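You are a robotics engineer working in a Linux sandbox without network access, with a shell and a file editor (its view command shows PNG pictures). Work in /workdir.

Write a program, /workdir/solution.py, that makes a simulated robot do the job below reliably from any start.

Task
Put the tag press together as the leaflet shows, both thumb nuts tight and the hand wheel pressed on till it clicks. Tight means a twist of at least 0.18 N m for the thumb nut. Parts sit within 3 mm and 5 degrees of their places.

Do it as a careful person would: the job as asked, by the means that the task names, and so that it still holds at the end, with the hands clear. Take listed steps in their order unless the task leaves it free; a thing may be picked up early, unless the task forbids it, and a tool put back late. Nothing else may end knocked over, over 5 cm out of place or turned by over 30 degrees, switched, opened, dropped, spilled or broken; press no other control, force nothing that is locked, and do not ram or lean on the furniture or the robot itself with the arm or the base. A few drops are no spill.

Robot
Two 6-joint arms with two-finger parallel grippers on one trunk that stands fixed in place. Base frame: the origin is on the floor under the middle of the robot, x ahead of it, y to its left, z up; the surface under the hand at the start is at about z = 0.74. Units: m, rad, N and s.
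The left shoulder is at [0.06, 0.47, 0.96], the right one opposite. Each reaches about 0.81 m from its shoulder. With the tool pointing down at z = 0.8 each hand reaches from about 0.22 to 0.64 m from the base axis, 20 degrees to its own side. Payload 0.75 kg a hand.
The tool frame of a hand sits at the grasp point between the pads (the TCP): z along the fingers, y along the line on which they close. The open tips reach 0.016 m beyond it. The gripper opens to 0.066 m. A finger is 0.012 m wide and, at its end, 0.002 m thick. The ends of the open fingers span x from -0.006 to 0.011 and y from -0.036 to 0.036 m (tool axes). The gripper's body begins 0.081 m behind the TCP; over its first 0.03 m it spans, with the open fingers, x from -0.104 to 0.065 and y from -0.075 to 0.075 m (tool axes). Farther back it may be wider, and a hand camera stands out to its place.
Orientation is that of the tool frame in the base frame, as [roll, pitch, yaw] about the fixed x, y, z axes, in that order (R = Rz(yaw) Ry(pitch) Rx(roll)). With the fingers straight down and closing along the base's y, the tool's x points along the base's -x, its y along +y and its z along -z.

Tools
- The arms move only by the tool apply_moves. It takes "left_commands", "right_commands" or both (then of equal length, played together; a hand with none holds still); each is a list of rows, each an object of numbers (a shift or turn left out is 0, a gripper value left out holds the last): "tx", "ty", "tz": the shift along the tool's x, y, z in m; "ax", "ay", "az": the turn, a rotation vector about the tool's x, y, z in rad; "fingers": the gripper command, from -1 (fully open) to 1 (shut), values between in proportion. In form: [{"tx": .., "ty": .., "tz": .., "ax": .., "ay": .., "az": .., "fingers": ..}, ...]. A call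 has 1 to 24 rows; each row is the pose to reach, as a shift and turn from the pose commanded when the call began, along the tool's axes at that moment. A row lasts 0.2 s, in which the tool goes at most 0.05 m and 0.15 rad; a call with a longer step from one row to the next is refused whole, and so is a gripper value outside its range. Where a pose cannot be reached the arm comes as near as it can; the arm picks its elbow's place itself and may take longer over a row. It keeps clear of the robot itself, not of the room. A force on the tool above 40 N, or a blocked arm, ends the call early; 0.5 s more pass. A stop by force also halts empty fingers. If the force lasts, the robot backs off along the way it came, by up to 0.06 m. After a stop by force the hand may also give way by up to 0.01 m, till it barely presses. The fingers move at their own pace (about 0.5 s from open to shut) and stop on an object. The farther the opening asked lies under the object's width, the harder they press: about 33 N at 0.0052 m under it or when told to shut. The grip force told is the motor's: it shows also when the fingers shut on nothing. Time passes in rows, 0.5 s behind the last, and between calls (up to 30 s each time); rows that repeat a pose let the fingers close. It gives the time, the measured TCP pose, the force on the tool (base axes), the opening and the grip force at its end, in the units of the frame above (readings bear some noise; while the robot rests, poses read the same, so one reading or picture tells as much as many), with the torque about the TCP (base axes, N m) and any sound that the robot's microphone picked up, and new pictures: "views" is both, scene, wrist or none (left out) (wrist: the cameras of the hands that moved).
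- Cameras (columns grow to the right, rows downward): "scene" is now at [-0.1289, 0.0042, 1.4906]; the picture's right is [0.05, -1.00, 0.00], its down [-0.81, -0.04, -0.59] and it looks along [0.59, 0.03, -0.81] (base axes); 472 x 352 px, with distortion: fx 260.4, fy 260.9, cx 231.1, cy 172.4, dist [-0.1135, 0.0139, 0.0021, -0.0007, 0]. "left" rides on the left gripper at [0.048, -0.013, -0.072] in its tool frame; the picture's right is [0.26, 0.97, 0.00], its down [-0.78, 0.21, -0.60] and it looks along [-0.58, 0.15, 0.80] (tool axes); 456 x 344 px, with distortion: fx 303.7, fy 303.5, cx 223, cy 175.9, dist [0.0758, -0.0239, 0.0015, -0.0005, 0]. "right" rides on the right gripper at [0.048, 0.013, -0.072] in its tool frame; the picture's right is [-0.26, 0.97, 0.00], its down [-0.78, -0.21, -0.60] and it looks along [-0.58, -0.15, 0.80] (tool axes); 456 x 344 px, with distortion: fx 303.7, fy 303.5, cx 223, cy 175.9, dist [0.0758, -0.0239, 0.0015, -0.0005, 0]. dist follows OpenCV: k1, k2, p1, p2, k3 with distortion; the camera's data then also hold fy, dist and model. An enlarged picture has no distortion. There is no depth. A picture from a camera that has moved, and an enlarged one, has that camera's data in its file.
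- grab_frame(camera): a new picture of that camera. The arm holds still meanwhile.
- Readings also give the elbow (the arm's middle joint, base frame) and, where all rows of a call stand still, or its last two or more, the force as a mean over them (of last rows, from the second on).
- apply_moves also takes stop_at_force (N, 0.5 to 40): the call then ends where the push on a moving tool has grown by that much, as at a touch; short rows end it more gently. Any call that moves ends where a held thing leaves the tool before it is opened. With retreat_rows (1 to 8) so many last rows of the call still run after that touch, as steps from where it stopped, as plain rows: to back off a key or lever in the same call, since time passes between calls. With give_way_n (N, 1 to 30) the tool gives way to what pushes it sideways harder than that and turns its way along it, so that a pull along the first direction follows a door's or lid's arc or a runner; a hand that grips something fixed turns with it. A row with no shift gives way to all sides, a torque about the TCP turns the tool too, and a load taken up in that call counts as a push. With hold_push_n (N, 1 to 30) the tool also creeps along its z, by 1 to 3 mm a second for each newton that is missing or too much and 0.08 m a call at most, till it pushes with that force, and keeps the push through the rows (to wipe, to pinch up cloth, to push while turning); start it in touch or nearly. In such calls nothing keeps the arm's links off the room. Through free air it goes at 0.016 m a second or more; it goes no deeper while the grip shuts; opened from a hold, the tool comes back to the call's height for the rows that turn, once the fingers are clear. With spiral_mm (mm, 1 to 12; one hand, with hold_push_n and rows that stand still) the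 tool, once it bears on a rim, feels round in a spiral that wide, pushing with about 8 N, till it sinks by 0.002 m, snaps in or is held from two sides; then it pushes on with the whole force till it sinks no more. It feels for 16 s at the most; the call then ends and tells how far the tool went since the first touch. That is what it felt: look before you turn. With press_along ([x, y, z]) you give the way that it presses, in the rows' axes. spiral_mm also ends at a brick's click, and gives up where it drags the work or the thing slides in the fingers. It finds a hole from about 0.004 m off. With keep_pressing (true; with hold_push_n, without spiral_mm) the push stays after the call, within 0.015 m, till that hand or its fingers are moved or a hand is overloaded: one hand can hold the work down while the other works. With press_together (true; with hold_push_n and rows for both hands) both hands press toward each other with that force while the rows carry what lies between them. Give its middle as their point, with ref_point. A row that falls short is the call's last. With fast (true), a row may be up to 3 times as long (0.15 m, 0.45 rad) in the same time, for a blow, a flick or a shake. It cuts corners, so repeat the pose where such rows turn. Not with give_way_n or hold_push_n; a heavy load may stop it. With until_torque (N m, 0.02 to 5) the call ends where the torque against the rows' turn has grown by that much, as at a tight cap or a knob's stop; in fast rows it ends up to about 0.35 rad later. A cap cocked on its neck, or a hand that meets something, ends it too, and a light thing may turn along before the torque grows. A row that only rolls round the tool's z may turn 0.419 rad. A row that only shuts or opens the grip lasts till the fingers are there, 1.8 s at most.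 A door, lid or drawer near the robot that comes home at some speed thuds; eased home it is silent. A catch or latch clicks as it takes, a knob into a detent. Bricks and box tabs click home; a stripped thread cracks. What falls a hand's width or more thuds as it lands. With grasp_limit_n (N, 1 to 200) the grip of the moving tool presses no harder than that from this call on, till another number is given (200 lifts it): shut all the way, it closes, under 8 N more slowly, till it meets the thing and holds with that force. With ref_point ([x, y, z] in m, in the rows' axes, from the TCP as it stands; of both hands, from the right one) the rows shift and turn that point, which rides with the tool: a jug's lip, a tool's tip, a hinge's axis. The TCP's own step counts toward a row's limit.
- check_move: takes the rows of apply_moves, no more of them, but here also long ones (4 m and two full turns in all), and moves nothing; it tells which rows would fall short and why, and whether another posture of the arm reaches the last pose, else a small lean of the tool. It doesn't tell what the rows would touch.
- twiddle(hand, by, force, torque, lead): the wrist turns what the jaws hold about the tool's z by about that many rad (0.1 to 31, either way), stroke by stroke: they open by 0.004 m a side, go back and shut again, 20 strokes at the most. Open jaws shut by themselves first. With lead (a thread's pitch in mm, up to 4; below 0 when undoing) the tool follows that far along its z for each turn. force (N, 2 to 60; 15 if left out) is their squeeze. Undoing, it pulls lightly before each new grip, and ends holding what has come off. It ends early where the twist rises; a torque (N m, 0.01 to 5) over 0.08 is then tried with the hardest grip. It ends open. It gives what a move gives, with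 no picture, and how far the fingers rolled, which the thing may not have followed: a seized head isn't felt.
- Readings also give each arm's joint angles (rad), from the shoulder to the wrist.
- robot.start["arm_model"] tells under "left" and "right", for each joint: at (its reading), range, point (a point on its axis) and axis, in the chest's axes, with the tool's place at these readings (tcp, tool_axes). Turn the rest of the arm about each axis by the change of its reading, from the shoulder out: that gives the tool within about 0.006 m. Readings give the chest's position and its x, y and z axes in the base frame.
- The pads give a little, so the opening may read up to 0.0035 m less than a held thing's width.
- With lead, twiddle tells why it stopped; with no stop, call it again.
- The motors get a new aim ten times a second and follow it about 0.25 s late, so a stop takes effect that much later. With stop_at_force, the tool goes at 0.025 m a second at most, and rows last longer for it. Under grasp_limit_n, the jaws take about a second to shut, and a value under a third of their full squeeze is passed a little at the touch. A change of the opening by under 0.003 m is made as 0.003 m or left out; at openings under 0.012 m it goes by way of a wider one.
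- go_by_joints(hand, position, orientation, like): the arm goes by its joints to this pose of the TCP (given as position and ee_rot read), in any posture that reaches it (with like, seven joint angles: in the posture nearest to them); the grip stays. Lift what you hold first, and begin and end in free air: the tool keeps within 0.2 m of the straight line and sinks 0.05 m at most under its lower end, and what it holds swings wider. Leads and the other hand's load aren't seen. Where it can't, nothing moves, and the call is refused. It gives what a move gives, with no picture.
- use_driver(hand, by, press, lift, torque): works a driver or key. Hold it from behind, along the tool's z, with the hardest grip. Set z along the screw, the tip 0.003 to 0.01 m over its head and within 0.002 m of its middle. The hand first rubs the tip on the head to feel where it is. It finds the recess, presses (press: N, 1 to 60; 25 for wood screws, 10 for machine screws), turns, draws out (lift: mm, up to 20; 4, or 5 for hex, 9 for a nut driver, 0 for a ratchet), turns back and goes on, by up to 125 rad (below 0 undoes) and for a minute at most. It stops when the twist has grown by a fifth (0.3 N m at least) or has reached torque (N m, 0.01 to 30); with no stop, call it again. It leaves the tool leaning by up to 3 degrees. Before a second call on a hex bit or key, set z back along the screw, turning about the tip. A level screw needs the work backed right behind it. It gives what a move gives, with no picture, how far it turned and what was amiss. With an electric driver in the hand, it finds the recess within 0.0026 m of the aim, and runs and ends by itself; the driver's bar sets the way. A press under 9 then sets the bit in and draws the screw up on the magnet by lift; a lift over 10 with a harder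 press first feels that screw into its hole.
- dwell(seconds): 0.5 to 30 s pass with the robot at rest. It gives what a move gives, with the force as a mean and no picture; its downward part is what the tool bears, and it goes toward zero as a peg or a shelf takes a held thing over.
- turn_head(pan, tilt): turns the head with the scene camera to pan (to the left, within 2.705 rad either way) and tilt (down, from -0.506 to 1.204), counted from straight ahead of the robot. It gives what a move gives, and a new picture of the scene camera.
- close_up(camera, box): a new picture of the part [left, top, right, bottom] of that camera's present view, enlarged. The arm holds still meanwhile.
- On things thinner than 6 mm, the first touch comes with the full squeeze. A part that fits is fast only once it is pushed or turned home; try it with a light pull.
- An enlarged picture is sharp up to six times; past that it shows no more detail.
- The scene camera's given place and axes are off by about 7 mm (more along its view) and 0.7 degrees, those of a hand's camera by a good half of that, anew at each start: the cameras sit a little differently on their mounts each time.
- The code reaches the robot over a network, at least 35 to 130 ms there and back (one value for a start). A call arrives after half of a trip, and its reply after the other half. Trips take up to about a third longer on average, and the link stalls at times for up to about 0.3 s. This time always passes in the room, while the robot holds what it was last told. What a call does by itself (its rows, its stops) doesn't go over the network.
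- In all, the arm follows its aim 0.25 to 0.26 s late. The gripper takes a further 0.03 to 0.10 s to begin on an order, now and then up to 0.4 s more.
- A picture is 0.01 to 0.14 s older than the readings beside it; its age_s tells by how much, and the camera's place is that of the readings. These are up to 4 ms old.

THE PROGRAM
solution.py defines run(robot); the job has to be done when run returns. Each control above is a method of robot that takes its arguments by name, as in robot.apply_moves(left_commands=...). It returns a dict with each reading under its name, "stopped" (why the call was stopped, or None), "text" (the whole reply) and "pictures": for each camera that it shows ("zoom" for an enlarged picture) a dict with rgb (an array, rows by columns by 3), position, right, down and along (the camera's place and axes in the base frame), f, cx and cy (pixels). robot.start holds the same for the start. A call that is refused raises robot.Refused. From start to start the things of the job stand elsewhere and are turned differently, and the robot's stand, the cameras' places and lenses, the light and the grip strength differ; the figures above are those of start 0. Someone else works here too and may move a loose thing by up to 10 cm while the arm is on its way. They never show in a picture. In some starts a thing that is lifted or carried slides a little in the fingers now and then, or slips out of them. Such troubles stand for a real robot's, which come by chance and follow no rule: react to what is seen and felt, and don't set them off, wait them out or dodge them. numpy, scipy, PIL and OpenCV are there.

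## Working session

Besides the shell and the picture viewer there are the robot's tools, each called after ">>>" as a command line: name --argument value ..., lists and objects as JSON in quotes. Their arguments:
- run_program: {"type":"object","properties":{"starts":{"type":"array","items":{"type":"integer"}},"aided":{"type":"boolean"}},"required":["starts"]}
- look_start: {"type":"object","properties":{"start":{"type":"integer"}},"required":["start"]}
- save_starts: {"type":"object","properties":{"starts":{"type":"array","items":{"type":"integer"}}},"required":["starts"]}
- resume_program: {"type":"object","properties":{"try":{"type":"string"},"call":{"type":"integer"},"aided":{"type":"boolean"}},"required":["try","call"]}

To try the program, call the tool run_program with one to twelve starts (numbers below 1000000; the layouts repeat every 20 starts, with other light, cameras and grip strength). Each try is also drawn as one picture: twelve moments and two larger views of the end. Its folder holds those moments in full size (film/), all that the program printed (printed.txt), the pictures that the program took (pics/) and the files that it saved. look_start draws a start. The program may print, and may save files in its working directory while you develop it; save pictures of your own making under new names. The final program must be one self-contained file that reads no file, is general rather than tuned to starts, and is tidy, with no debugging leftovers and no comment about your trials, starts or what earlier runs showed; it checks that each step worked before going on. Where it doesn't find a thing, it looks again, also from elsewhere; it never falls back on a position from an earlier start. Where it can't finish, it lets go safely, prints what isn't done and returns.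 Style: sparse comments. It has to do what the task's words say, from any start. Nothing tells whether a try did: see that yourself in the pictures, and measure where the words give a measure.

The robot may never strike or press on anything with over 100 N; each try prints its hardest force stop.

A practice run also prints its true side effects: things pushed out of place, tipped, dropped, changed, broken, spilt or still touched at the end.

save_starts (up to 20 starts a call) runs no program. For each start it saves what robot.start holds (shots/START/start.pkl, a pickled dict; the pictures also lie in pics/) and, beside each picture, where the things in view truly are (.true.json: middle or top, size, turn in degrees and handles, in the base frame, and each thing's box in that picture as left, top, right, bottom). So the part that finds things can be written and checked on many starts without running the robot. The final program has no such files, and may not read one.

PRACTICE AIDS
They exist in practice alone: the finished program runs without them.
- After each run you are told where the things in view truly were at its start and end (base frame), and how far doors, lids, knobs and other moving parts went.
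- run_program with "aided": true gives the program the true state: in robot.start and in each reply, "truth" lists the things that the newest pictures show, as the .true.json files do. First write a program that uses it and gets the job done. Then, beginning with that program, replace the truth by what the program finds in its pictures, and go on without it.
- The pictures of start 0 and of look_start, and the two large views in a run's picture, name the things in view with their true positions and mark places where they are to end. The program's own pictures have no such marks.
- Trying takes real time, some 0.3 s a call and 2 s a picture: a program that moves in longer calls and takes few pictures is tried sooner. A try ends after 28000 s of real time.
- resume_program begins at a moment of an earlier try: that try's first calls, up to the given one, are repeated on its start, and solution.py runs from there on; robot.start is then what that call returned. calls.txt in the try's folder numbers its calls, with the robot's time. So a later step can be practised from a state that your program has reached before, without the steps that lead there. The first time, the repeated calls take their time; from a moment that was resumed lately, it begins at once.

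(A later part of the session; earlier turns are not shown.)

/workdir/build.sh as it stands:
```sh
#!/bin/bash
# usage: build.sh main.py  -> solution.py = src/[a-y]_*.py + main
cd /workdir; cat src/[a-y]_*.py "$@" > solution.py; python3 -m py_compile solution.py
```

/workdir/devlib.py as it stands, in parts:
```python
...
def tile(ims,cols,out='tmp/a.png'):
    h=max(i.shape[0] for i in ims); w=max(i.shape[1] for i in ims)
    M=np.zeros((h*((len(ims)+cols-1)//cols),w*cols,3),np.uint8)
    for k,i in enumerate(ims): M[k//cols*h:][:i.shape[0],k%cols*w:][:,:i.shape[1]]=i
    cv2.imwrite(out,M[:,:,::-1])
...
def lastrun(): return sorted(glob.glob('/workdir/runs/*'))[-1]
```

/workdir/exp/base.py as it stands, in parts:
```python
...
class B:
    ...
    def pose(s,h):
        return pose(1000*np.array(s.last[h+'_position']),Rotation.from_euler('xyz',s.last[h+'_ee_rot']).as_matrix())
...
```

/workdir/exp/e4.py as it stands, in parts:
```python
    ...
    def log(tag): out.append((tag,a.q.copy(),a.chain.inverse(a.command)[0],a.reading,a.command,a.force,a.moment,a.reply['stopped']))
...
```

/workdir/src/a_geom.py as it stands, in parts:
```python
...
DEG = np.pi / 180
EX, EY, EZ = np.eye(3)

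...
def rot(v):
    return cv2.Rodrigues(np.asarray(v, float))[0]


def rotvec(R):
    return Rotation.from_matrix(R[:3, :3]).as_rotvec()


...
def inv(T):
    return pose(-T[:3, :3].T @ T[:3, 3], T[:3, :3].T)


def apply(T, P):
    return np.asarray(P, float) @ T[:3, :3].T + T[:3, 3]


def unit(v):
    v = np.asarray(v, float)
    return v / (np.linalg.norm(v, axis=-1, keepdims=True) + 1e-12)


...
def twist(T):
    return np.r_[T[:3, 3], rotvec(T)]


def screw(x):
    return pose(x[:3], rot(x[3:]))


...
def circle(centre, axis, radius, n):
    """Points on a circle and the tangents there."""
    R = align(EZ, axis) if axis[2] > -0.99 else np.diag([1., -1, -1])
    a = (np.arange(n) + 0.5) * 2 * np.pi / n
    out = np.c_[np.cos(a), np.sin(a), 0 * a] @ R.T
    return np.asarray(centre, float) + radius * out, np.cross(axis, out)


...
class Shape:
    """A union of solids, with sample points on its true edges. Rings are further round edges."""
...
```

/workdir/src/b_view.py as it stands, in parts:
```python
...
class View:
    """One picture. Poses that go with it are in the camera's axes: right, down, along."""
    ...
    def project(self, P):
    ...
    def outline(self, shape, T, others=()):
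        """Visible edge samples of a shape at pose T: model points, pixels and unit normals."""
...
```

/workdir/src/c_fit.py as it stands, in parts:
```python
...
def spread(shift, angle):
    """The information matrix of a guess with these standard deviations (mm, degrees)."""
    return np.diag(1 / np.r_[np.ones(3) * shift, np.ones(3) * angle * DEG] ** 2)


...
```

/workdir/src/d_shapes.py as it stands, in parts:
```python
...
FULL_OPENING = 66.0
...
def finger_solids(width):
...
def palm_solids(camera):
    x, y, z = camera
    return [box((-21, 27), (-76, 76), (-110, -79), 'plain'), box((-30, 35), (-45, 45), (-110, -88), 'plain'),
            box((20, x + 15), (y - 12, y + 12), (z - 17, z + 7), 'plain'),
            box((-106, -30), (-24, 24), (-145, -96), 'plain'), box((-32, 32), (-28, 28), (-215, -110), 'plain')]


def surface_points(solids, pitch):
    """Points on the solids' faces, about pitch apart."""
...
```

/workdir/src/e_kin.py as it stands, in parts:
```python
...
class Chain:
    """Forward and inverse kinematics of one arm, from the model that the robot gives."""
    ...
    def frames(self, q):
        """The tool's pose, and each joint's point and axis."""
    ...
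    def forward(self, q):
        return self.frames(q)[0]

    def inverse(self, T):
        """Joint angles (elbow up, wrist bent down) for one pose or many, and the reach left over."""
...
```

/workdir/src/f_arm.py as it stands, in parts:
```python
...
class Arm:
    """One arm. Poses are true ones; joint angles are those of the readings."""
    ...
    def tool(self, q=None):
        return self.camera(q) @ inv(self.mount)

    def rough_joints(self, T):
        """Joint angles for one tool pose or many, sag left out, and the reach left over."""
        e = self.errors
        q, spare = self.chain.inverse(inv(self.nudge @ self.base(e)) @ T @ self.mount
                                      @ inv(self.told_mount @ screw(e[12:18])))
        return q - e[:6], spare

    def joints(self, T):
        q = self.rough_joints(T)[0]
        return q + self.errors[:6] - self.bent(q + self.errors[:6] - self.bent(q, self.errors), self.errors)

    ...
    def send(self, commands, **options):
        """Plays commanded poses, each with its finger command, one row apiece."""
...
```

View /workdir/runs/008_start1/film.png

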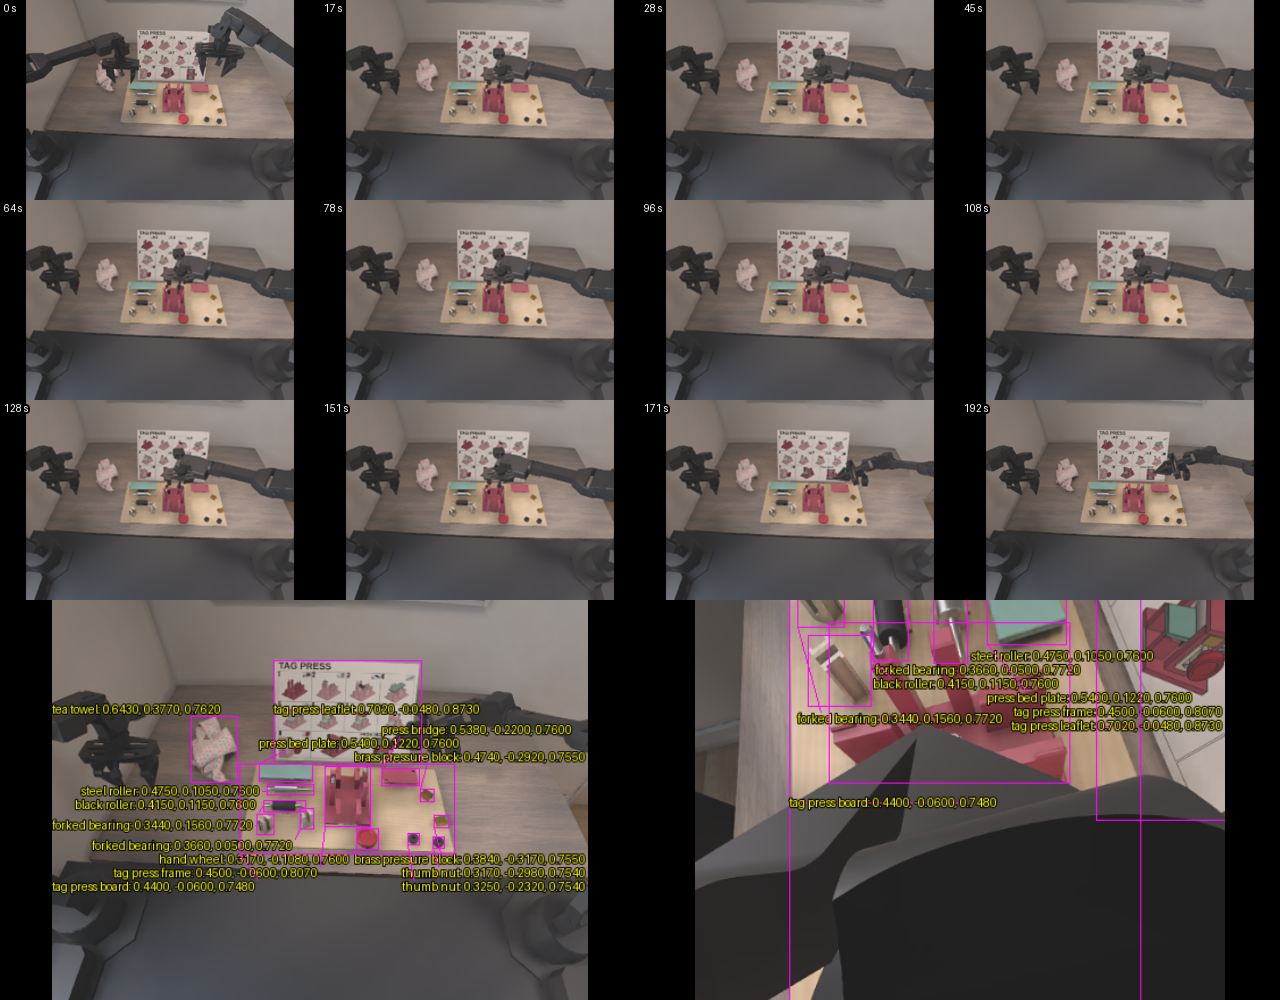

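```bash
cd /workdir && cat > exp/e5.py <<'E'

import pickle
DOWN=np.diag([-1.,1,-1])
SAG=np.array([0,.8,.6,0,0,0])*DEG; PLAY=np.array([.33,.7,.4,.1,.1,.3])*DEG
def jac(a,q):
    T,P,A=a.chain.frames(q); return np.vstack([np.cross(A,T[:3,3]-P).T,A.T])
def play(a,q,flip,n=None):
    step=q-a.q
    lead=np.where(flip&(np.abs(step)>0.02*DEG),np.sign(step)*PLAY,a.ld)
    C0=a.chain.forward(a.q+a.ld-SAG); a.command=C0; aim=q+lead
    x=twist(inv(C0)@a.chain.forward(aim-SAG))
    n=int(max(np.linalg.norm(x[:3])/30,np.abs(step).max()/0.08,np.linalg.norm(x[3:])/0.1))+1
    a0=a.q+a.ld
    a.send([(a.chain.forward(a0+(aim-a0)*(k+1)/n-SAG),-1) for k in range(n)]+[(a.chain.forward(aim-SAG),-1)]*a.hold)
    a.ld=np.clip(aim-a.q,-PLAY,PLAY)
def run(robot):
    rng=np.random.default_rng(0); out=[]
    D=lambda p,yaw=0,pitch=0:pose(p,rot(EZ*yaw*DEG)@rot(EY*pitch*DEG)@DOWN)
    L,R=Arm(robot,'left'),Arm(robot,'right')
    ALL=np.ones(6,bool)
    for a in (L,R): a.ld=np.zeros(6); a.hold=0
    play(L,L.joints(D((300,400,980))),ALL)
    a=R; k=0
    while k<40:
        T=D(np.array((430,-60,900))+rng.uniform(-1,1,3)*[40,40,10],rng.uniform(-10,30),rng.uniform(-40,-15))
        if a.rough_joints(pose((0,0,60))@T)[1]<10: continue
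        pol='ABCD'[k%4]; k+=1
        play(a,a.joints(pose((0,0,60))@T),ALL); play(a,a.joints(pose((0,0,25))@T),ALL)
        for i,h in enumerate((15,9,5,5,5,5,2,-1)):
            U=pose((0,0,h))@T; now=a.tool(); e=np.r_[U[:3,3]-now[:3,3],rotvec(U@inv(now))]; J=jac(a,a.q)
            dq=np.linalg.solve(J,e)
            if pol=='A': play(a,a.q+np.linalg.solve(J,np.r_[e[:3],e[3:]*0.5]),~ALL)
            elif pol=='B': play(a,a.q+dq,ALL)
            else:
                W=1/np.r_[.15,.15,.6,np.ones(3)*0.6*DEG]
                free=ALL.copy()
                for _ in range(3):
                    dq=np.zeros(6); dq[free]=np.linalg.lstsq((J*W[:,None])[:,free],e*W,rcond=None)[0]
                    stuck=(np.abs(np.sign(dq)*PLAY-a.ld)>0.3*DEG)&(np.abs(dq)<np.array([.15,.2,.3,0,0,.4])*DEG*(1 if pol=='C' else 2))
                    free&=~stuck
                dq=np.zeros(6); dq[free]=np.linalg.lstsq((J*W[:,None])[:,free],e*W,rcond=None)[0]
                play(a,a.q+dq,ALL)
            now=a.tool(); out.append((pol,i,np.r_[now[:3,3]-U[:3,3],rotvec(now@inv(U))/DEG]))
    pickle.dump(out,open('log.pkl','wb'))
E
cat > a8.py <<'E'
from devlib import *
O=pickle.load(open(lastrun()+'/log.pkl','rb'))
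for pol in sorted({o[0] for o in O}):
    for i in sorted({o[1] for o in O}):
        E=np.array([o[2] for o in O if o[:2]==(pol,i)]); r=np.hypot(E[:,0],E[:,1])
        print(pol,i,'lat rms %.2f max %.2f'%(np.sqrt((r**2).mean()),r.max()),'z mean %.2f sd %.2f'%(E[:,2].mean(),E[:,2].std()),'rot',np.sqrt((E[:,3:]**2).mean(0)))
E
./build.sh exp/e5.py
```

```text
(no output)
```

>>> run_program --starts '[1]'

```text
start 1: the program ran to its end; ended at 377 s after 401 calls; force stops 0; side effects: none; picture: runs/009_start1/film.png
truly, at the start (base frame, m): forked bearing middle [0.366, 0.05, 0.772], turned 28.0 degrees; brass pressure block middle [0.474, -0.292, 0.755], turned 138.0 degrees; forked bearing middle [0.344, 0.156, 0.772], turned 52.0 degrees; brass pressure block middle [0.384, -0.317, 0.755], turned -168.0 degrees; black roller middle [0.415, 0.115, 0.76], turned 0.0 degrees; steel roller middle [0.475, 0.105, 0.76], turned 1.0 degrees; press bed plate middle [0.54, 0.122, 0.76], turned 0.0 degrees; press bridge middle [0.538, -0.22, 0.76], turned -90.0 degrees; thumb nut middle [0.317, -0.298, 0.754], turned 127.0 degrees; thumb nut middle [0.325, -0.232, 0.754], turned 172.0 degrees; hand wheel middle [0.317, -0.108, 0.76], turned -110.0 degrees; tag press frame middle [0.45, -0.06, 0.807], turned -90.0 degrees; tag press board middle [0.44, -0.06, 0.748], turned -90.0 degrees; tea towel middle [0.643, 0.377, 0.762], its own corners [[0.779, 0.391, 0.741], [0.659, 0.439, 0.741], [0.516, 0.293, 0.741], [0.623, 0.431, 0.77]], 20% lying open; tag press leaflet middle [0.702, -0.048, 0.873], turned -90.0 degrees
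truly, at the end (base frame, m): forked bearing middle [0.366, 0.05, 0.772], turned 28.0 degrees; brass pressure block middle [0.474, -0.292, 0.755], turned 138.0 degrees; forked bearing middle [0.344, 0.156, 0.772], turned 52.0 degrees; brass pressure block middle [0.384, -0.317, 0.755], turned -168.0 degrees; black roller middle [0.415, 0.115, 0.76], turned 0.0 degrees; steel roller middle [0.475, 0.105, 0.76], turned 1.0 degrees; press bed plate middle [0.54, 0.122, 0.76], turned 0.0 degrees; press bridge middle [0.538, -0.22, 0.76], turned -90.0 degrees; thumb nut middle [0.317, -0.298, 0.754], turned 127.0 degrees; thumb nut middle [0.325, -0.232, 0.754], turned 172.0 degrees; hand wheel middle [0.317, -0.108, 0.76], turned -110.0 degrees; tag press frame middle [0.45, -0.06, 0.807], turned -90.0 degrees; tag press board middle [0.44, -0.06, 0.748], turned -90.0 degrees; tag press leaflet middle [0.702, -0.048, 0.873], turned -90.0 degrees; tea towel middle [0.643, 0.377, 0.762], its own corners [[0.779, 0.391, 0.741], [0.659, 0.439, 0.741], [0.516, 0.293, 0.741], [0.623, 0.431, 0.77]], 20% lying open
```

```bash
cd /workdir && python3 a8.py
```

```text
A 0 lat rms 0.98 max 1.97 z mean -0.26 sd 0.48 rot [0.11 0.18 0.15]
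A 1 lat rms 1.30 max 2.52 z mean 0.10 sd 0.38 rot [0.12 0.14 0.21]
A 2 lat rms 1.22 max 2.31 z mean -0.15 sd 0.68 rot [0.13 0.16 0.23]
A 3 lat rms 1.76 max 3.08 z mean -1.75 sd 1.28 rot [0.18 0.25 0.28]
A 4 lat rms 1.75 max 2.80 z mean -2.59 sd 0.91 rot [0.29 0.28 0.3 ]
A 5 lat rms 1.96 max 3.30 z mean -2.16 sd 1.07 rot [0.38 0.4  0.28]
A 6 lat rms 1.48 max 2.16 z mean 1.72 sd 1.21 rot [0.26 0.26 0.24]
A 7 lat rms 2.62 max 4.45 z mean 3.16 sd 1.35 rot [0.29 0.27 0.3 ]
B 0 lat rms 1.22 max 2.19 z mean -1.23 sd 1.85 rot [0.23 0.19 0.21]
B 1 lat rms 1.06 max 1.82 z mean -2.14 sd 1.72 rot [0.33 0.17 0.18]
B 2 lat rms 1.08 max 1.65 z mean -1.73 sd 1.05 rot [0.2  0.17 0.2 ]
B 3 lat rms 1.15 max 2.62 z mean -2.03 sd 1.03 rot [0.27 0.18 0.23]
B 4 lat rms 0.98 max 1.63 z mean -0.50 sd 1.53 rot [0.2  0.22 0.16]
B 5 lat rms 1.58 max 3.07 z mean -0.38 sd 1.09 rot [0.23 0.23 0.16]
B 6 lat rms 0.93 max 1.69 z mean -0.05 sd 1.81 rot [0.26 0.13 0.26]
B 7 lat rms 1.48 max 3.11 z mean -0.79 sd 1.63 rot [0.3  0.22 0.22]
C 0 lat rms 1.22 max 2.46 z mean -1.36 sd 0.58 rot [0.27 0.21 0.23]
C 1 lat rms 0.56 max 1.13 z mean -1.71 sd 0.87 rot [0.21 0.27 0.16]
C 2 lat rms 1.09 max 1.94 z mean -1.55 sd 1.01 rot [0.25 0.25 0.24]
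C 3 lat rms 1.12 max 1.80 z mean -2.58 sd 1.81 rot [0.27 0.47 0.31]
C 4 lat rms 1.54 max 3.47 z mean -2.34 sd 1.08 rot [0.35 0.27 0.23]
C 5 lat rms 1.28 max 2.67 z mean -0.49 sd 1.45 rot [0.27 0.23 0.27]
C 6 lat rms 1.05 max 2.12 z mean 1.07 sd 2.62 rot [0.38 0.33 0.3 ]
C 7 lat rms 1.20 max 2.23 z mean 0.10 sd 2.29 rot [0.41 0.33 0.25]
D 0 lat rms 1.41 max 2.78 z mean -1.31 sd 1.32 rot [0.39 0.46 0.16]
D 1 lat rms 1.37 max 2.67 z mean -2.09 sd 1.21 rot [0.35 0.44 0.19]
D 2 lat rms 1.15 max 2.11 z mean -1.95 sd 1.48 rot [0.35 0.51 0.37]
D 3 lat rms 1.16 max 2.47 z mean -2.65 sd 1.28 rot [0.36 0.5  0.28]
D 4 lat rms 1.22 max 2.35 z mean -2.45 sd 1.87 rot [0.53 0.35 0.3 ]
D 5 lat rms 1.21 max 1.90 z mean -1.79 sd 1.76 rot [0.45 0.3  0.24]
D 6 lat rms 1.07 max 2.21 z mean 0.19 sd 2.00 rot [0.37 0.52 0.26]
D 7 lat rms 0.83 max 2.15 z mean -0.39 sd 1.52 rot [0.35 0.54 0.27]
```

```bash
cd /workdir && cat m3.py m4.py a2.py exp/e2.py; python3 - <<'E'
import pickle,numpy as np
for s in range(20):
    st=pickle.load(open(f'shots/{s}/start.pkl','rb'))
    print(s,st['left_position'],st['left_ee_rot'],st['right_position'],st['right_ee_rot'],st['head pan, tilt'] if 'head pan, tilt' in st else '')
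print(st.keys()); print(np.array(st['arm_model']['left']['range']))
E
```

```text
from measure import *
import inspect
def fing(x0=-5,x1=5,t=1.5,tip=16,sx0=14.4,sx1=11.2,si=2.8,so=18,g=0,w=66.1):
    S=[]
    for j in(-1,1):
        pts=[]
        for d in (0,1):
            pts+=[(x,j*(w/2+g+y),tip-40*d) for x in (x0-sx0*d,x1+sx1*d) for y in (si*d,t+so*d)]
        S.append(Solid(pts,'smooth'))
    s=Shape(S,pitch=0.8); s.rows=s.rows[s.rows[:,2]>-12]; return s
P={k:p.default for k,p in inspect.signature(fing).parameters.items()}
sh=fing(); shots=[];Ts=[];M=[]
for s in range(20):
    st=pickle.load(open(f'shots/{s}/start.pkl','rb'))
    for h in('left','right'):
        v=View(st['pictures'][h]); T=pose(1000*np.array(st[h+'_position']),Rotation.from_euler('xyz',st[h+'_ee_rot']).as_matrix())
        shot=(v,inv(T)@v.told,[]); M.append(twist(shot[1]))
        f=search(shot,sh,[pose((0.6*k,0,-0.8*k)) for k in (-6,-3,0,3,6)],40,spread(3,0.3))[0]
        shots.append(shot);Ts.append(f.T)
print(np.array(M)[::2].mean(0),np.array(M)[::2].std(0),np.array(M)[1::2].mean(0))
P,Ts=measure(fing,P,['x1','t','sx0','sx1','si','so'],shots,Ts,spread(3,0.3),6)
X=np.array([twist(T)*[1,1,1,57,57,57] for T in Ts]); print(X[::2].mean(0),X[1::2].mean(0),X.std(0)); print(X[:8])
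sh=fing(**P)
tile([draw(s[0],[(sh,inv(s[1])@T)],s=1,gain=1.6) for s,T in list(zip(shots,Ts))[:8]],4)
from measure import *
def fing(x0=-2.1,x1=7.9,t=1.1,tip=16,sx0=13.1,sx1=10.7,si=3.2,so=12.6,g=0,w=66.1):
    S=[]
    for j in(-1,1):
        pts=[]
        for d in (0,1):
            pts+=[(x,j*(w/2+g+y),tip-40*d) for x in (x0-sx0*d,x1+sx1*d) for y in (si*d,t+so*d)]
        S.append(Solid(pts,'smooth'))
    s=Shape(S,pitch=0.8); s.rows=s.rows[s.rows[:,2]>-4]; return s
log,pics,st=pickle.load(open('runs/005_start1/log.pkl','rb'))
ims=[]
for g in (0,-0.7,-1.4):
  for l in pics[:8:2]+pics[1:8:2]:
    h=l['cam']; r=l['last']; v=getview(l); T=pose(1000*np.array(r[h+'_position']),Rotation.from_euler('xyz',r[h+'_ee_rot']).as_matrix())
    sh=fing(w=1000*r[h+'_width'],g=g); shot=(v,inv(T)@v.told,[])
    f=search(shot,sh,[pose((0.5*k,0,-0.87*k)) for k in range(-14,15,2)],40,spread(5,0.1),keep=8)[0]
    print(g,h,r[h+'_width'],round(f.score,2),twist(f.T)*[1,1,1,57,57,57])
from measure import *
sh=frame(px0=12.3,px1=28,ph=98.1,pt=100,ch=1.4,rx0=34.2,rx1=81.5,ry0=20.2,ry1=33.2,rh=52.7,lh=55.6,lx1=81.7,sh=23.8,sr=3.8,st=121.5,bx=84.6,by=61.6,br=1.8,sc=0.8)
F=pose((450,-60,746))
ims=[]
for d in ('006_start2','006_start14'):
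    log,pics,st=pickle.load(open(f'runs/{d}/log.pkl','rb')); h='right'
    ch=Chain(st['arm_model'][h],pose(1000*np.array(st['chest position'])))
    D=[]
    for l in pics:
        if l['tag']=='side': continue
        v=getview(l); f=search((v,v.told,[]),sh,[F],45,spread(15,4))[0]
        r=l['last']; T=pose(1000*np.array(r['right_position']),Rotation.from_euler('xyz',r['right_ee_rot']).as_matrix())
        C=F@inv(f.T)@v.told
        D.append((l['tag'],T,v.told,C,f.score))
    pickle.dump((D,st),open(f'tmp/cal_{d}.pkl','wb'))
    M=inv(D[0][1])@D[0][2]
    q=np.array([ch.inverse(x[2]@inv(M)) for x in D]); qt=np.array([ch.inverse(x[3]@inv(M)) if ch.inverse(x[3]@inv(M)) is not None else np.full(6,0.) for x in D])
    n=np.arange(len(D)); print(np.array([x[4] for x in D]))
    E=np.array([np.r_[(x[3]@inv(M))[:3,3]-x[1][:3,3],rotvec(x[3]@inv(x[2]))/DEG] for x in D])
    ims.append(plot([(n,E[:,k]) for k in range(3)],w=900,h=300,title='true-read pos xyz (b,r,g)')); ims.append(plot([(n,E[:,k]) for k in range(3,6)],w=900,h=300,title='rot'))
    ims.append(plot([(n[:37],((qt-q)[:37,k]-(qt-q)[0,k])/DEG) for k in range(3)],w=900,h=300,title='dq 0-2')); ims.append(plot([(n[:37],((qt-q)[:37,k]-(qt-q)[0,k])/DEG) for k in range(3,6)],w=900,h=300,title='dq 3-5'))
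tile(ims,2,'tmp/b.png')
def run(robot):
    b=B(robot); rng=np.random.default_rng(0)
    D=lambda p,yaw=0,pitch=0:pose(p,rot(EZ*yaw*DEG)@rot(EY*pitch*DEG)@DOWN)
    b.go('left',D((300,300,980)))
    h='right'; T0=D((410,-60,920),20,-5); ch=b.ch[h]; q0=ch.inverse(T0)
    b.go(h,D((400,-60,960))); b.go(h,T0); b.pic(h,tag='j')
    for j in range(6):
        for a in [2.5,1.7,1,-0.5,0.3,0]:
            q=q0.copy(); q[j]+=a*DEG*(-1 if j in(1,2) else 1)
            b.go(h,ch.forward(q),tag=f'j{j}'); b.pic(h,tag=f'j{j}')
    for k in range(14):
        yaw=rng.uniform(-30,120); pitch=rng.uniform(-35,5)
        T=D((450,-60,800),yaw,pitch)@pose((25,0,-rng.uniform(125,150)))
        if ch.stretch(T)>595 or T[2,3]<895: continue
        b.go(h,T,tag='rand'); b.pic(h,tag='rand')
    b.go('right',D((300,-60,960)),f=-1)
    b.go('left',D((300,100,985),-90,-45),f=-1)
    for yaw in (0,90,180-40):
        b.go('right',D((300,-60,960),yaw),f=-0.2)
        b.pic('left',tag='side'); b.pic('left',[120,172,348,344],tag='side')
    pickle.dump((b.log,b.pics,{k:v for k,v in robot.start.items()}),open('log.pkl','wb'))
0 [0.418, 0.3411, 1.0774] [3.136, -0.021, 3.14] [0.3464, -0.0572, 0.9711] [-3.122, -0.014, -3.135] [0.054, 0.939]
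1 [0.3776, 0.1776, 0.9734] [3.128, -0.014, 3.138] [0.3104, -0.1702, 1.1008] [-3.124, -0.012, -3.136] [0.037, 0.895]
2 [0.4054, 0.1989, 0.9734] [3.127, -0.016, 3.138] [0.2746, -0.0895, 1.0647] [-3.122, -0.01, -3.134] [-0.159, 0.827]
3 [0.3326, 0.1204, 1.0146] [3.125, -0.014, 3.138] [0.3115, -0.1681, 1.0975] [-3.124, -0.012, -3.138] [-0.171, 0.962]
4 [0.3391, 0.2449, 1.0986] [3.129, -0.017, 3.14] [0.3468, -0.0581, 0.9714] [-3.123, -0.014, -3.136] [0.017, 1.038]
5 [0.3882, 0.3324, 1.0023] [3.133, -0.019, 3.14] [0.2832, -0.0538, 1.0443] [-3.122, -0.012, -3.134] [0.003, 0.901]
6 [0.3342, 0.1152, 1.0044] [3.124, -0.014, 3.138] [0.2605, -0.1258, 1.0806] [-3.124, -0.01, -3.138] [-0.168, 0.763]
7 [0.3771, 0.3179, 1.0485] [3.131, -0.019, 3.14] [0.3426, -0.0795, 1.0136] [-3.123, -0.014, -3.134] [0.166, 0.84]
8 [0.3418, 0.2424, 1.0979] [3.128, -0.014, 3.14] [0.345, -0.0696, 0.9718] [-3.122, -0.012, -3.137] [0.311, 0.84]
9 [0.3583, 0.2159, 1.0037] [3.129, -0.014, 3.14] [0.2858, -0.0329, 1.0447] [-3.121, -0.012, -3.133] [0.14, 0.962]
10 [0.3527, 0.2253, 1.078] [3.128, -0.016, 3.138] [0.3488, -0.0409, 0.9715] [-3.121, -0.012, -3.135] [-0.204, 0.857]
11 [0.4209, 0.3312, 1.061] [3.133, -0.019, 3.14] [0.3374, -0.1011, 1.0315] [-3.124, -0.014, -3.135] [0.017, 0.988]
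12 [0.3959, 0.2337, 0.9943] [3.129, -0.019, 3.138] [0.3465, -0.0592, 0.9711] [-3.123, -0.014, -3.136] [-0.154, 0.815]
13 [0.3861, 0.1585, 0.9721] [3.126, -0.017, 3.138] [0.3361, -0.106, 1.0094] [-3.124, -0.012, -3.136] [-0.372, 1.093]
14 [0.3309, 0.1241, 1.019] [3.124, -0.014, 3.138] [0.3833, -0.1639, 0.9728] [-3.128, -0.015, -3.136] [-0.003, 0.806]
15 [0.3535, 0.2232, 1.0611] [3.127, -0.018, 3.14] [0.3462, -0.0625, 1.0034] [-3.122, -0.014, -3.134] [-0.232, 1.07]
16 [0.3156, 0.1595, 1.0341] [3.126, -0.014, 3.136] [0.3274, -0.1311, 1.0339] [-3.126, -0.016, -3.136] [-0.3, 0.803]
17 [0.3418, 0.088, 1.0069] [3.124, -0.014, 3.138] [0.3198, -0.1505, 1.038] [-3.126, -0.012, -3.138] [-0.271, 0.963]
18 [0.2628, 0.1222, 1.0725] [3.122, -0.012, 3.138] [0.3714, -0.1901, 1.0111] [-3.128, -0.016, -3.138] [-0.009, 0.88]
19 [0.3471, 0.2339, 1.0537] [3.128, -0.016, 3.14] [0.3339, -0.1137, 1.0457] [-3.124, -0.015, -3.136] [0.106, 0.82]
dict_keys(['stopped', 'text', 't', 'left_position', 'left_ee_rot', 'left_ft_force', 'left_moment', 'left_width', 'left_grip_force', 'left_joint angles', 'left_elbow', 'right_position', 'right_ee_rot', 'right_ft_force', 'right_moment', 'right_width', 'right_grip_force', 'right_joint angles', 'right_elbow', 'chest position', 'chest axes', 'head pan, tilt', 'pictures', 'arm_model'])
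[[-3.05433  3.05433]
 [-1.81514  1.22173]
 [ 0.       0.     ]
 [ 0.03491  3.10669]
 [-3.05433  3.05433]
 [-1.8326   2.19911]
 [-3.05433  3.05433]]
```

```bash
cd /workdir
cat > src/f_arm.py <<'E'


# ---------------------------------------------------------------- the arms

class Trouble(Exception):
    """A step went wrong in a way that another try may mend."""


class Slipped(Trouble):
    pass


class Arm:
    """One arm. Poses are true ones in the frame's axes; joint angles are those of the readings."""
    # joint offsets, base, camera mount, sag of shoulder, elbow and wrist
    UNCERTAIN = np.r_[np.array([1, 1, 1, 2, 2, 3]) * DEG, 10, 10, 10, np.array([0.4, 0.4, 0.8]) * DEG,
                      5, 5, 5, np.full(3, 0.5 * DEG), np.full(4, 0.5 * DEG)]
    # how far the joints hang below their command, and how far friction holds them back
    SAG = np.array([0, 0.75, 0.55, 0, 0, 0]) * DEG
    PLAY = np.array([0.33, 0.55, 0.3, 0.08, 0.08, 0.25]) * DEG

    def __init__(self, robot, name):
        start = robot.start
        self.robot, self.name = robot, name
        self.side = 1 if name == 'left' else -1
        chest = pose(1000 * np.array(start['chest position']), np.array(start['chest axes']).T)
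        self.chain = Chain(start['arm_model'][name], chest)
        self.read(start)
        self.aim, self.fingers = self.q, -1.0
        self.told_mount = inv(self.reading) @ View(start['pictures'][name]).told
        self.mount, self.origin, self.nudge = self.told_mount, np.eye(4), np.eye(4)
        self.errors, self.sightings = np.zeros(len(self.UNCERTAIN)), []
        self.held, self.grip = None, None
        self._hands = {}
        self.home = self.chain.inverse(pose((270, 420 * self.side, 1000), DOWN))[0]

    def read(self, reply):
        get = lambda key: np.array(reply[f'{self.name}_{key}'], float)
        self.reading = pose(1000 * get('position'), Rotation.from_euler('xyz', get('ee_rot')).as_matrix())
        q, joints = self.chain.inverse(self.reading)[0], get('joint angles')[Chain.JOINTS]
        self.q = q if np.abs(q - joints).max() < 0.02 else joints
        self.width, self.force, self.moment = 1000 * float(get('width')), get('ft_force'), get('moment')
        self.reply = reply

    # calibration

    def bent(self, q, errors):
        _, points, axes = self.chain.frames(q)
        lever = np.cross(points[5] - points, -EZ)
        sag = (lever * axes).sum(1)[1:5] / [500, 300, 100, 100]
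        return errors[:6] + np.r_[0, errors[18:] * sag, 0]

    def base(self, errors):
        return self.origin @ pose(self.chain.shoulder) @ screw(errors[6:12]) @ pose(-self.chain.shoulder)

    def camera(self, q=None, errors=None):
        q = self.q if q is None else q
        nudge, errors = (self.nudge, self.errors) if errors is None else (np.eye(4), errors)
        return (nudge @ self.base(errors) @ self.chain.forward(q + self.bent(q, errors))
                @ self.told_mount @ screw(errors[12:18]))

    def tool(self, q=None):
        return self.camera(q) @ inv(self.mount)

    def rough_joints(self, T):
        """Joint angles for one tool pose or many, sag left out, and the reach left over."""
        e = self.errors
        q, spare = self.chain.inverse(inv(self.nudge @ self.base(e)) @ T @ self.mount
                                      @ inv(self.told_mount @ screw(e[12:18])))
        return q - e[:6], spare

    def joints(self, T):
        q = self.rough_joints(T)[0]
        return q + self.errors[:6] - self.bent(q + self.errors[:6] - self.bent(q, self.errors), self.errors)

    def strain(self, T):
        """How awkward it is to hold the tool so: 0 is easy, infinite is out of reach."""
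        q, spare = self.rough_joints(T)
        room = np.minimum(q - self.chain.limits[:, 0], self.chain.limits[:, 1] - q).min(-1) / DEG
        bend, roll = q[..., 4] / DEG, np.abs(q[..., 3]) / DEG
        cost = sum(np.maximum(1 - x, 0) ** 2 * 3 for x in ((spare - 4) / 30, (room - 6) / 20, (bend - 12) / 25))
        return np.where((spare > 4) & (room > 6) & (bend > 12) & (roll < 125), cost, np.inf)

    def within_reach(self, T):
        """The pose, drawn toward the shoulder if it lies too far out."""
        for _ in range(3):
            spare = self.rough_joints(T)[1]
            if spare < 3.5:
                inward = apply(self.origin, self.chain.shoulder) - apply(T, self.chain.wrist)
                T = pose(unit(inward * [1, 1, 0]) * (4 - spare)) @ T
        return T

    def calibrate(self, camera, info):
        """Takes in the camera's measured pose; info is in the camera's axes."""
        floor = np.linalg.inv(spread(0.25, 0.12))
        weight = np.linalg.cholesky(np.linalg.inv(np.linalg.inv(info) + floor)).T
        self.sightings = [s for s in self.sightings if np.abs(s[0] - self.q).max() > 3 * DEG][-15:]
        self.sightings.append((self.q, inv(camera), weight))

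        def misfit(x):
            return np.concatenate([w @ twist(back @ self.camera(q, x * self.UNCERTAIN))
                                   for q, back, w in self.sightings] + [x])

        x = self.errors / self.UNCERTAIN
        for _ in range(2 if len(self.sightings) < 4 else 1):
            r = misfit(x)
            J = np.array([misfit(x + d) - r for d in 1e-3 * np.eye(len(x))]).T / 1e-3
            x = x - np.linalg.lstsq(J, r, rcond=None)[0]
        self.errors = x * self.UNCERTAIN
        model = self.camera(self.q, self.errors)
        rest = np.linalg.solve(info + spread(0.4, 0.15), info @ twist(inv(model) @ camera))
        self.nudge = model @ screw(rest) @ inv(model)

    def hand(self, width=None):
        """The fingers' shape, the palm's shape, and points on both."""
        width = round(self.width if width is None else width)
        if width not in self._hands:
            fingers, palm = finger_solids(width), palm_solids(self.told_mount[:3, 3])
            self._hands[width] = (Shape(fingers), Shape(palm), surface_points(fingers, 4), surface_points(palm, 10))
        return self._hands[width]

    # moving

    def play(self, aims, **options):
        """Sends joint aims, one row each. Returns why the call was stopped, if it was."""
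        for first in range(0, len(aims), 24):
            chunk, back, rows = aims[first:first + 24], inv(self.chain.forward(self.aim - self.SAG)), []
            for aim in chunk:
                x = twist(back @ self.chain.forward(aim - self.SAG)) * [0.001, 0.001, 0.001, 1, 1, 1]
                rows.append(dict(zip(('tx', 'ty', 'tz', 'ax', 'ay', 'az', 'fingers'), map(float, [*x, self.fingers]))))
            self.read(self.robot.apply_moves(**{f'{self.name}_commands': rows}, **options))
            self.aim = chunk[-1]
            stopped = self.reply['stopped']
            if stopped:
                self.aim = self.q
                note('stopped', self.name, stopped)  #dev
                return stopped
        return None

    def rows_along(self, aims, pace):
        """Fills in aims on the way, at most pace mm a row."""
        rows, last = [], self.aim
        for aim in aims:
            x = twist(inv(self.chain.forward(last)) @ self.chain.forward(aim))
            n = int(max(np.linalg.norm(x[:3]) / pace, np.linalg.norm(aim - last) / min(0.11, 0.03 + pace / 300))) + 1
            while True:
                part = [last + (aim - last) * k / n for k in range(n + 1)]
                T = [self.chain.forward(q - self.SAG) for q in part]
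                steps = np.array([twist(inv(a) @ b) for a, b in zip(T, T[1:])]).reshape(n, 2, 3)
                if (np.linalg.norm(steps, axis=2) < [46, 0.138]).all():
                    break
                n += 1
            rows += part[1:]
            last = aim
        return rows

    def follow(self, path, pace=30.0, **options):
        """Runs through joint angles, each joint's aim leading it by what its friction takes."""
        lead = np.clip(self.aim - self.q, -self.PLAY, self.PLAY)
        self.aim, aims, last = self.q + lead, [], self.q
        for q in path:
            lead = np.where(np.abs(q - last) > 0.08 * DEG, np.sign(q - last) * self.PLAY, lead)
            aims.append(q + lead)
            last = q
        return self.play(self.rows_along(aims, pace), **options)

    def line(self, A, B, step=12.0):
        """Joint angles along the straight way from tool pose A to B."""
        x = twist(inv(A) @ B)
        n = int(max(np.linalg.norm(x[:3]) / step, np.linalg.norm(x[3:]) / 0.08)) + 1
        return [self.joints(self.within_reach(A @ screw(x * (k + 1) / n))) for k in range(n)]

    def run(self, path, pace):
        stopped = self.follow(path, pace)
        if self.held and (self.width < self.grip.width - 6 or stopped and 'left' in stopped):
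            raise Slipped(f'the {self.held.kind.name} slipped out of the fingers')
        if stopped:
            raise Trouble(f'the {self.name} arm was stopped: {stopped}')

    def move(self, T, pace=13.0):
        self.run(self.line(self.tool(), T), pace)

    def open_to(self, width):
        self.fingers = float(np.clip(1 - 2 * width / FULL_OPENING, -1, 1))
        self.play([self.aim])

    def look(self):
        return View(self.robot.grab_frame(camera=self.name)['pictures'][self.name])
E
sed -i 's/^EX, EY, EZ = np.eye(3)$/EX, EY, EZ = np.eye(3)\nDOWN = np.diag([-1.0, 1.0, -1.0])/' src/a_geom.py
cat > src/a_hooks.py <<'E'
import pickle, time  #dev
LOG = []  #dev
def note(*a):  #dev
    with open('notes.txt', 'a') as f: f.write(' '.join(np.array2string(x, precision=2, suppress_small=True, max_line_width=200) if isinstance(x, np.ndarray) else f'{x:.2f}' if isinstance(x, (float, np.floating)) else str(x) for x in a) + '\n')  #dev
def tw(T): return twist(T) * [1, 1, 1, 1 / DEG, 1 / DEG, 1 / DEG]  #dev
def snap(tag, view, cam, items, text=''):  #dev
    im = cv2.resize((255 * (view.rgb / 255.) ** 0.7).astype(np.uint8), None, fx=1.5, fy=1.5, interpolation=cv2.INTER_CUBIC)  #dev
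    for k, it in enumerate(items):  #dev
        b = inv(cam); P, uv, n = view.outline(it[0], b @ it[1], [(s, b @ U, g) for s, U, g in (it[2] if len(it) > 2 else ())])  #dev
        for q in uv: cv2.circle(im, (int(round((q[0] + .5) * 1.5 - .5)), int(round((q[1] + .5) * 1.5 - .5))), 0, [(0, 255, 0), (0, 255, 255), (255, 255, 0), (255, 128, 0), (255, 255, 255), (0, 128, 255)][k % 6], -1)  #dev
    n = len(LOG); LOG.append(tag); cv2.putText(im, f'{n} {tag} {text}', (4, 16), 0, 0.5, (255, 255, 0))  #dev
    cv2.imwrite(f's{n:03d}_{tag}.jpg', im[:, :, ::-1], [cv2.IMWRITE_JPEG_QUALITY, 92]); note(f'  [s{n:03d}_{tag}]', text)  #dev
E
cat > exp/e6.py <<'E'

def run(robot):
    arms=[Arm(robot,n) for n in('left','right')]
    for a in arms: a.run([a.home],40)
    r=robot.grab_frame(camera='scene'); v=View(r['pictures']['scene'])
    c=1000*np.array([t for t in robot.start['truth'] if t['name']=='tag press frame'][0]['centre']); F=pose((c[0],c[1],746))
    out=[r]
    for y in (0,200,-220):
        u=v.project(apply(inv(v.told)@F,(-20,y,20)))
        out.append(robot.close_up(camera='scene',box=[int(u[0]-59),int(u[1]-44),int(u[0]-59)+118,int(u[1]-44)+88]))
    cal=[]
    for a in arms:
        a.origin=inv(F)
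        for yaw,pitch in ((0,0),(-60,-15),(-110,-30),(30,-25),(-150,-35)):
            toward=np.arctan2(-F[1,3]+470*a.side,-F[0,3]+60)
            R=rot(np.cross([np.cos(toward),np.sin(toward),0],EZ)*pitch*DEG)@rot(EZ*yaw*DEG*a.side)@DOWN
            T=a.within_reach(pose((0,0,50),R)@pose(-a.mount[:3,3]-a.mount[:3,2]*235))
            note(a.name,T[:3,3],a.strain(T))
            if np.isfinite(a.strain(a.within_reach(T)@pose((0,0,-8)))) or 1:
                if T[2,3]<160: T[2,3]=160; T=a.within_reach(T)
                if np.abs(a.joints(T)[5])>2.9: continue
                a.run([a.joints(T)],40); cal.append((a.name,a.q,a.width,robot.grab_frame(camera=a.name)['pictures'][a.name]))
                a.open_to(40 if a.width>50 else 66)
        a.run([a.home],40)
    pickle.dump((out,cal,F,robot.start),open('log.pkl','wb'))
E
./build.sh exp/e6.py
```

```text
(no output)
```

>>> run_program --starts '[0,7,13,16,18]' --aided true

```text
start 0: the program ran to its end; ended at 86 s after 44 calls; force stops 0; side effects: none; picture: runs/010_start0/film.png
truly, at the start (base frame, m): forked bearing middle [0.394, 0.287, 0.772], turned 124.0 degrees; brass pressure block middle [0.433, -0.159, 0.755], turned 166.0 degrees; forked bearing middle [0.381, 0.34, 0.772], turned 156.0 degrees; brass pressure block middle [0.523, -0.019, 0.755], turned 99.0 degrees; black roller middle [0.465, 0.265, 0.76], turned 0.0 degrees; steel roller middle [0.525, 0.254, 0.76], turned 1.0 degrees; press bed plate middle [0.59, 0.272, 0.76], turned 0.0 degrees; press bridge middle [0.588, -0.07, 0.76], turned -90.0 degrees; thumb nut middle [0.449, -0.091, 0.754], turned -21.0 degrees; thumb nut middle [0.347, 0.158, 0.754], turned -158.0 degrees; hand wheel middle [0.533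, -0.21, 0.757], turned 148.0 degrees; tag press frame middle [0.5, 0.09, 0.807], turned -90.0 degrees; tag press board middle [0.49, 0.09, 0.748], turned -90.0 degrees
truly, at the end (base frame, m): forked bearing middle [0.394, 0.287, 0.772], turned 124.0 degrees; brass pressure block middle [0.433, -0.159, 0.755], turned 166.0 degrees; forked bearing middle [0.381, 0.34, 0.772], turned 156.0 degrees; brass pressure block middle [0.523, -0.019, 0.755], turned 99.0 degrees; black roller middle [0.465, 0.265, 0.76], turned 0.0 degrees; steel roller middle [0.525, 0.254, 0.76], turned 1.0 degrees; press bed plate middle [0.59, 0.272, 0.76], turned 0.0 degrees; press bridge middle [0.588, -0.07, 0.76], turned -90.0 degrees; thumb nut middle [0.449, -0.091, 0.754], turned -21.0 degrees; thumb nut middle [0.347, 0.158, 0.754], turned -158.0 degrees; hand wheel middle [0.533, -0.21, 0.757], turned 148.0 degrees

start 7: the program ran to its end; ended at 83 s after 44 calls; force stops 0; side effects: none; picture: runs/010_start7/film.png
truly, at the start (base frame, m): forked bearing middle [0.383, 0.186, 0.772], turned -117.0 degrees; brass pressure block middle [0.527, -0.255, 0.752], turned 48.0 degrees; forked bearing middle [0.395, 0.225, 0.772], turned -90.0 degrees; brass pressure block middle [0.346, -0.019, 0.755], turned -89.0 degrees; black roller middle [0.465, 0.215, 0.76], turned -1.0 degrees; steel roller middle [0.525, 0.204, 0.76], turned 1.0 degrees; press bed plate middle [0.59, 0.222, 0.76], turned 0.0 degrees; press bridge middle [0.588, -0.12, 0.76], turned -90.0 degrees; thumb nut middle [0.37, 0.04, 0.754], turned 66.0 degrees; thumb nut middle [0.59, -0.21, 0.754], turned -89.0 degrees; hand wheel middle [0.446, -0.199, 0.76], turned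 58.0 degrees; tag press frame middle [0.5, 0.04, 0.807], turned -90.0 degrees; tag press board middle [0.49, 0.04, 0.748], turned -90.0 degrees
truly, at the end (base frame, m): forked bearing middle [0.383, 0.186, 0.772], turned -117.0 degrees; brass pressure block middle [0.527, -0.255, 0.752], turned 48.0 degrees; forked bearing middle [0.395, 0.225, 0.772], turned -90.0 degrees; brass pressure block middle [0.346, -0.019, 0.755], turned -89.0 degrees; black roller middle [0.465, 0.215, 0.76], turned -1.0 degrees; steel roller middle [0.525, 0.204, 0.76], turned 1.0 degrees; press bed plate middle [0.59, 0.222, 0.76], turned 0.0 degrees; press bridge middle [0.588, -0.12, 0.76], turned -90.0 degrees; thumb nut middle [0.37, 0.04, 0.754], turned 66.0 degrees; thumb nut middle [0.59, -0.21, 0.754], turned -89.0 degrees; hand wheel middle [0.446, -0.199, 0.76], turned 58.0 degrees

start 13: the program ran to its end; ended at 85 s after 44 calls; force stops 0; side effects: none; picture: runs/010_start13/film.png
truly, at the start (base frame, m): forked bearing middle [0.366, 0.052, 0.772], turned 101.0 degrees; brass pressure block middle [0.443, -0.177, 0.755], turned 152.0 degrees; forked bearing middle [0.349, 0.172, 0.772], turned 159.0 degrees; brass pressure block middle [0.274, -0.31, 0.75], turned 0.0 degrees; black roller middle [0.415, 0.115, 0.76], turned -1.0 degrees; steel roller middle [0.475, 0.104, 0.76], turned 1.0 degrees; press bed plate middle [0.54, 0.122, 0.76], turned 0.0 degrees; press bridge middle [0.538, -0.22, 0.76], turned -90.0 degrees; thumb nut middle [0.342, -0.288, 0.754], turned 103.0 degrees; thumb nut middle [0.507, -0.309, 0.754], turned -83.0 degrees; hand wheel middle [0.308, -0.073, 0.76], turned 92.0 degrees; tag press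 frame middle [0.45, -0.06, 0.807], turned -90.0 degrees; tag press board middle [0.44, -0.06, 0.748], turned -90.0 degrees; tea towel middle [0.643, 0.377, 0.762], its own corners [[0.779, 0.391, 0.741], [0.659, 0.439, 0.741], [0.516, 0.293, 0.741], [0.623, 0.43, 0.77]], 20% lying open; tag press leaflet middle [0.737, -0.045, 0.873], turned -84.0 degrees
truly, at the end (base frame, m): forked bearing middle [0.366, 0.052, 0.772], turned 101.0 degrees; brass pressure block middle [0.443, -0.177, 0.755], turned 152.0 degrees; forked bearing middle [0.349, 0.172, 0.772], turned 159.0 degrees; brass pressure block middle [0.274, -0.31, 0.75], turned 0.0 degrees; black roller middle [0.415, 0.115, 0.76], turned -1.0 degrees; steel roller middle [0.475, 0.104, 0.76], turned 1.0 degrees; press bed plate middle [0.54, 0.122, 0.76], turned 0.0 degrees; press bridge middle [0.538, -0.22, 0.76], turned -90.0 degrees; thumb nut middle [0.342, -0.288, 0.754], turned 103.0 degrees; thumb nut middle [0.507, -0.309, 0.754], turned -83.0 degrees; hand wheel middle [0.308, -0.073, 0.76], turned 92.0 degrees; tea towel middle [0.643, 0.377, 0.762], its own corners [[0.779, 0.391, 0.741], [0.659, 0.439, 0.741], [0.516, 0.293, 0.741], [0.623, 0.43, 0.77]], 20% lying open

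start 16: the program ran to its end; ended at 86 s after 44 calls; force stops 0; side effects: none; picture: runs/010_start16/film.png
truly, at the start (base frame, m): forked bearing middle [0.345, 0.065, 0.772], turned -90.0 degrees; brass pressure block middle [0.31, -0.009, 0.755], turned 13.0 degrees; forked bearing middle [0.34, 0.16, 0.772], turned -103.0 degrees; brass pressure block middle [0.382, -0.224, 0.755], turned -52.0 degrees; black roller middle [0.415, 0.115, 0.76], turned -1.0 degrees; steel roller middle [0.475, 0.104, 0.76], turned 1.0 degrees; press bed plate middle [0.54, 0.122, 0.76], turned 0.0 degrees; press bridge middle [0.538, -0.22, 0.76], turned -90.0 degrees; thumb nut middle [0.323, -0.128, 0.754], turned -84.0 degrees; thumb nut middle [0.287, -0.326, 0.751], turned 30.0 degrees; hand wheel middle [0.455, -0.256, 0.76], turned 158.0 degrees; tag press frame middle [0.45, -0.06, 0.807], turned -90.0 degrees; tag press board middle [0.44, -0.06, 0.748], turned -90.0 degrees
truly, at the end (base frame, m): forked bearing middle [0.345, 0.065, 0.772], turned -90.0 degrees; brass pressure block middle [0.31, -0.009, 0.755], turned 13.0 degrees; forked bearing middle [0.34, 0.16, 0.772], turned -103.0 degrees; brass pressure block middle [0.382, -0.224, 0.755], turned -52.0 degrees; black roller middle [0.415, 0.115, 0.76], turned -1.0 degrees; steel roller middle [0.475, 0.104, 0.76], turned 1.0 degrees; press bed plate middle [0.54, 0.122, 0.76], turned 0.0 degrees; press bridge middle [0.538, -0.22, 0.76], turned -90.0 degrees; thumb nut middle [0.323, -0.128, 0.754], turned -84.0 degrees; thumb nut middle [0.287, -0.326, 0.751], turned 30.0 degrees; hand wheel middle [0.455, -0.256, 0.76], turned 158.0 degrees; tea towel middle [0.643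, 0.377, 0.762], its own corners [[0.779, 0.391, 0.741], [0.659, 0.439, 0.741], [0.516, 0.293, 0.741], [0.623, 0.43, 0.77]], 20% lying open

start 18: the program ran to its end; ended at 87 s after 44 calls; force stops 0; side effects: none; picture: runs/010_start18/film.png
truly, at the start (base frame, m): forked bearing middle [0.399, 0.052, 0.772], turned 8.0 degrees; brass pressure block middle [0.435, -0.38, 0.749], turned -168.0 degrees; forked bearing middle [0.406, 0.187, 0.772], turned -98.0 degrees; brass pressure block middle [0.363, -0.113, 0.755], turned -4.0 degrees; black roller middle [0.465, 0.115, 0.76], turned -1.0 degrees; steel roller middle [0.525, 0.104, 0.76], turned 1.0 degrees; press bed plate middle [0.59, 0.122, 0.76], turned 0.0 degrees; press bridge middle [0.588, -0.22, 0.76], turned -90.0 degrees; thumb nut middle [0.369, -0.23, 0.754], turned 52.0 degrees; thumb nut middle [0.425, -0.257, 0.754], turned -106.0 degrees; hand wheel middle [0.559, -0.339, 0.76], turned 27.0 degrees; tag press frame middle [0.5, -0.06, 0.807], turned -90.0 degrees; tag press board middle [0.49, -0.06, 0.748], turned -90.0 degrees
truly, at the end (base frame, m): forked bearing middle [0.399, 0.052, 0.772], turned 8.0 degrees; brass pressure block middle [0.435, -0.38, 0.749], turned -168.0 degrees; forked bearing middle [0.406, 0.187, 0.772], turned -98.0 degrees; brass pressure block middle [0.363, -0.113, 0.755], turned -4.0 degrees; black roller middle [0.465, 0.115, 0.76], turned -1.0 degrees; steel roller middle [0.525, 0.104, 0.76], turned 1.0 degrees; press bed plate middle [0.59, 0.122, 0.76], turned 0.0 degrees; press bridge middle [0.588, -0.22, 0.76], turned -90.0 degrees; thumb nut middle [0.369, -0.23, 0.754], turned 52.0 degrees; thumb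 nut middle [0.425, -0.257, 0.754], turned -106.0 degrees; hand wheel middle [0.559, -0.339, 0.76], turned 27.0 degrees
```

```bash
cd /workdir && cat > a9.py <<'E'
from devlib import *
ims=[]
for s in (0,7,13,16,18):
    out,cal,F,st=pickle.load(open(f'runs/010_start{s}/log.pkl','rb'))
    ims+=[out[k]['pictures']['zoom']['rgb'] for k in (2,1,3)]
tile(ims,3)
print(open('runs/010_start0/notes.txt').read())
tile([cv2.resize(c[3]['rgb'],None,fx=.6,fy=.6,interpolation=cv2.INTER_AREA) for c in cal],5,'tmp/b.png')
E
python3 a9.py
```

```text
left [-86.68 -23.77 166.5 ] 0.
left [-84.43  80.89 139.32] 0.
left [-31.4  123.01 124.38] 0.92
left [-100.02  -32.11  153.03] 0.
left [ 11.79 108.31 148.89] 0.79
right [-138.61  -61.86  167.04] inf
right [-80.85 -84.62 139.96] 0.
right [ -23.43 -128.71  118.35] 0.01
right [-97.83  18.24 160.85] inf
right [  22.97 -115.19  139.39] 0.
```

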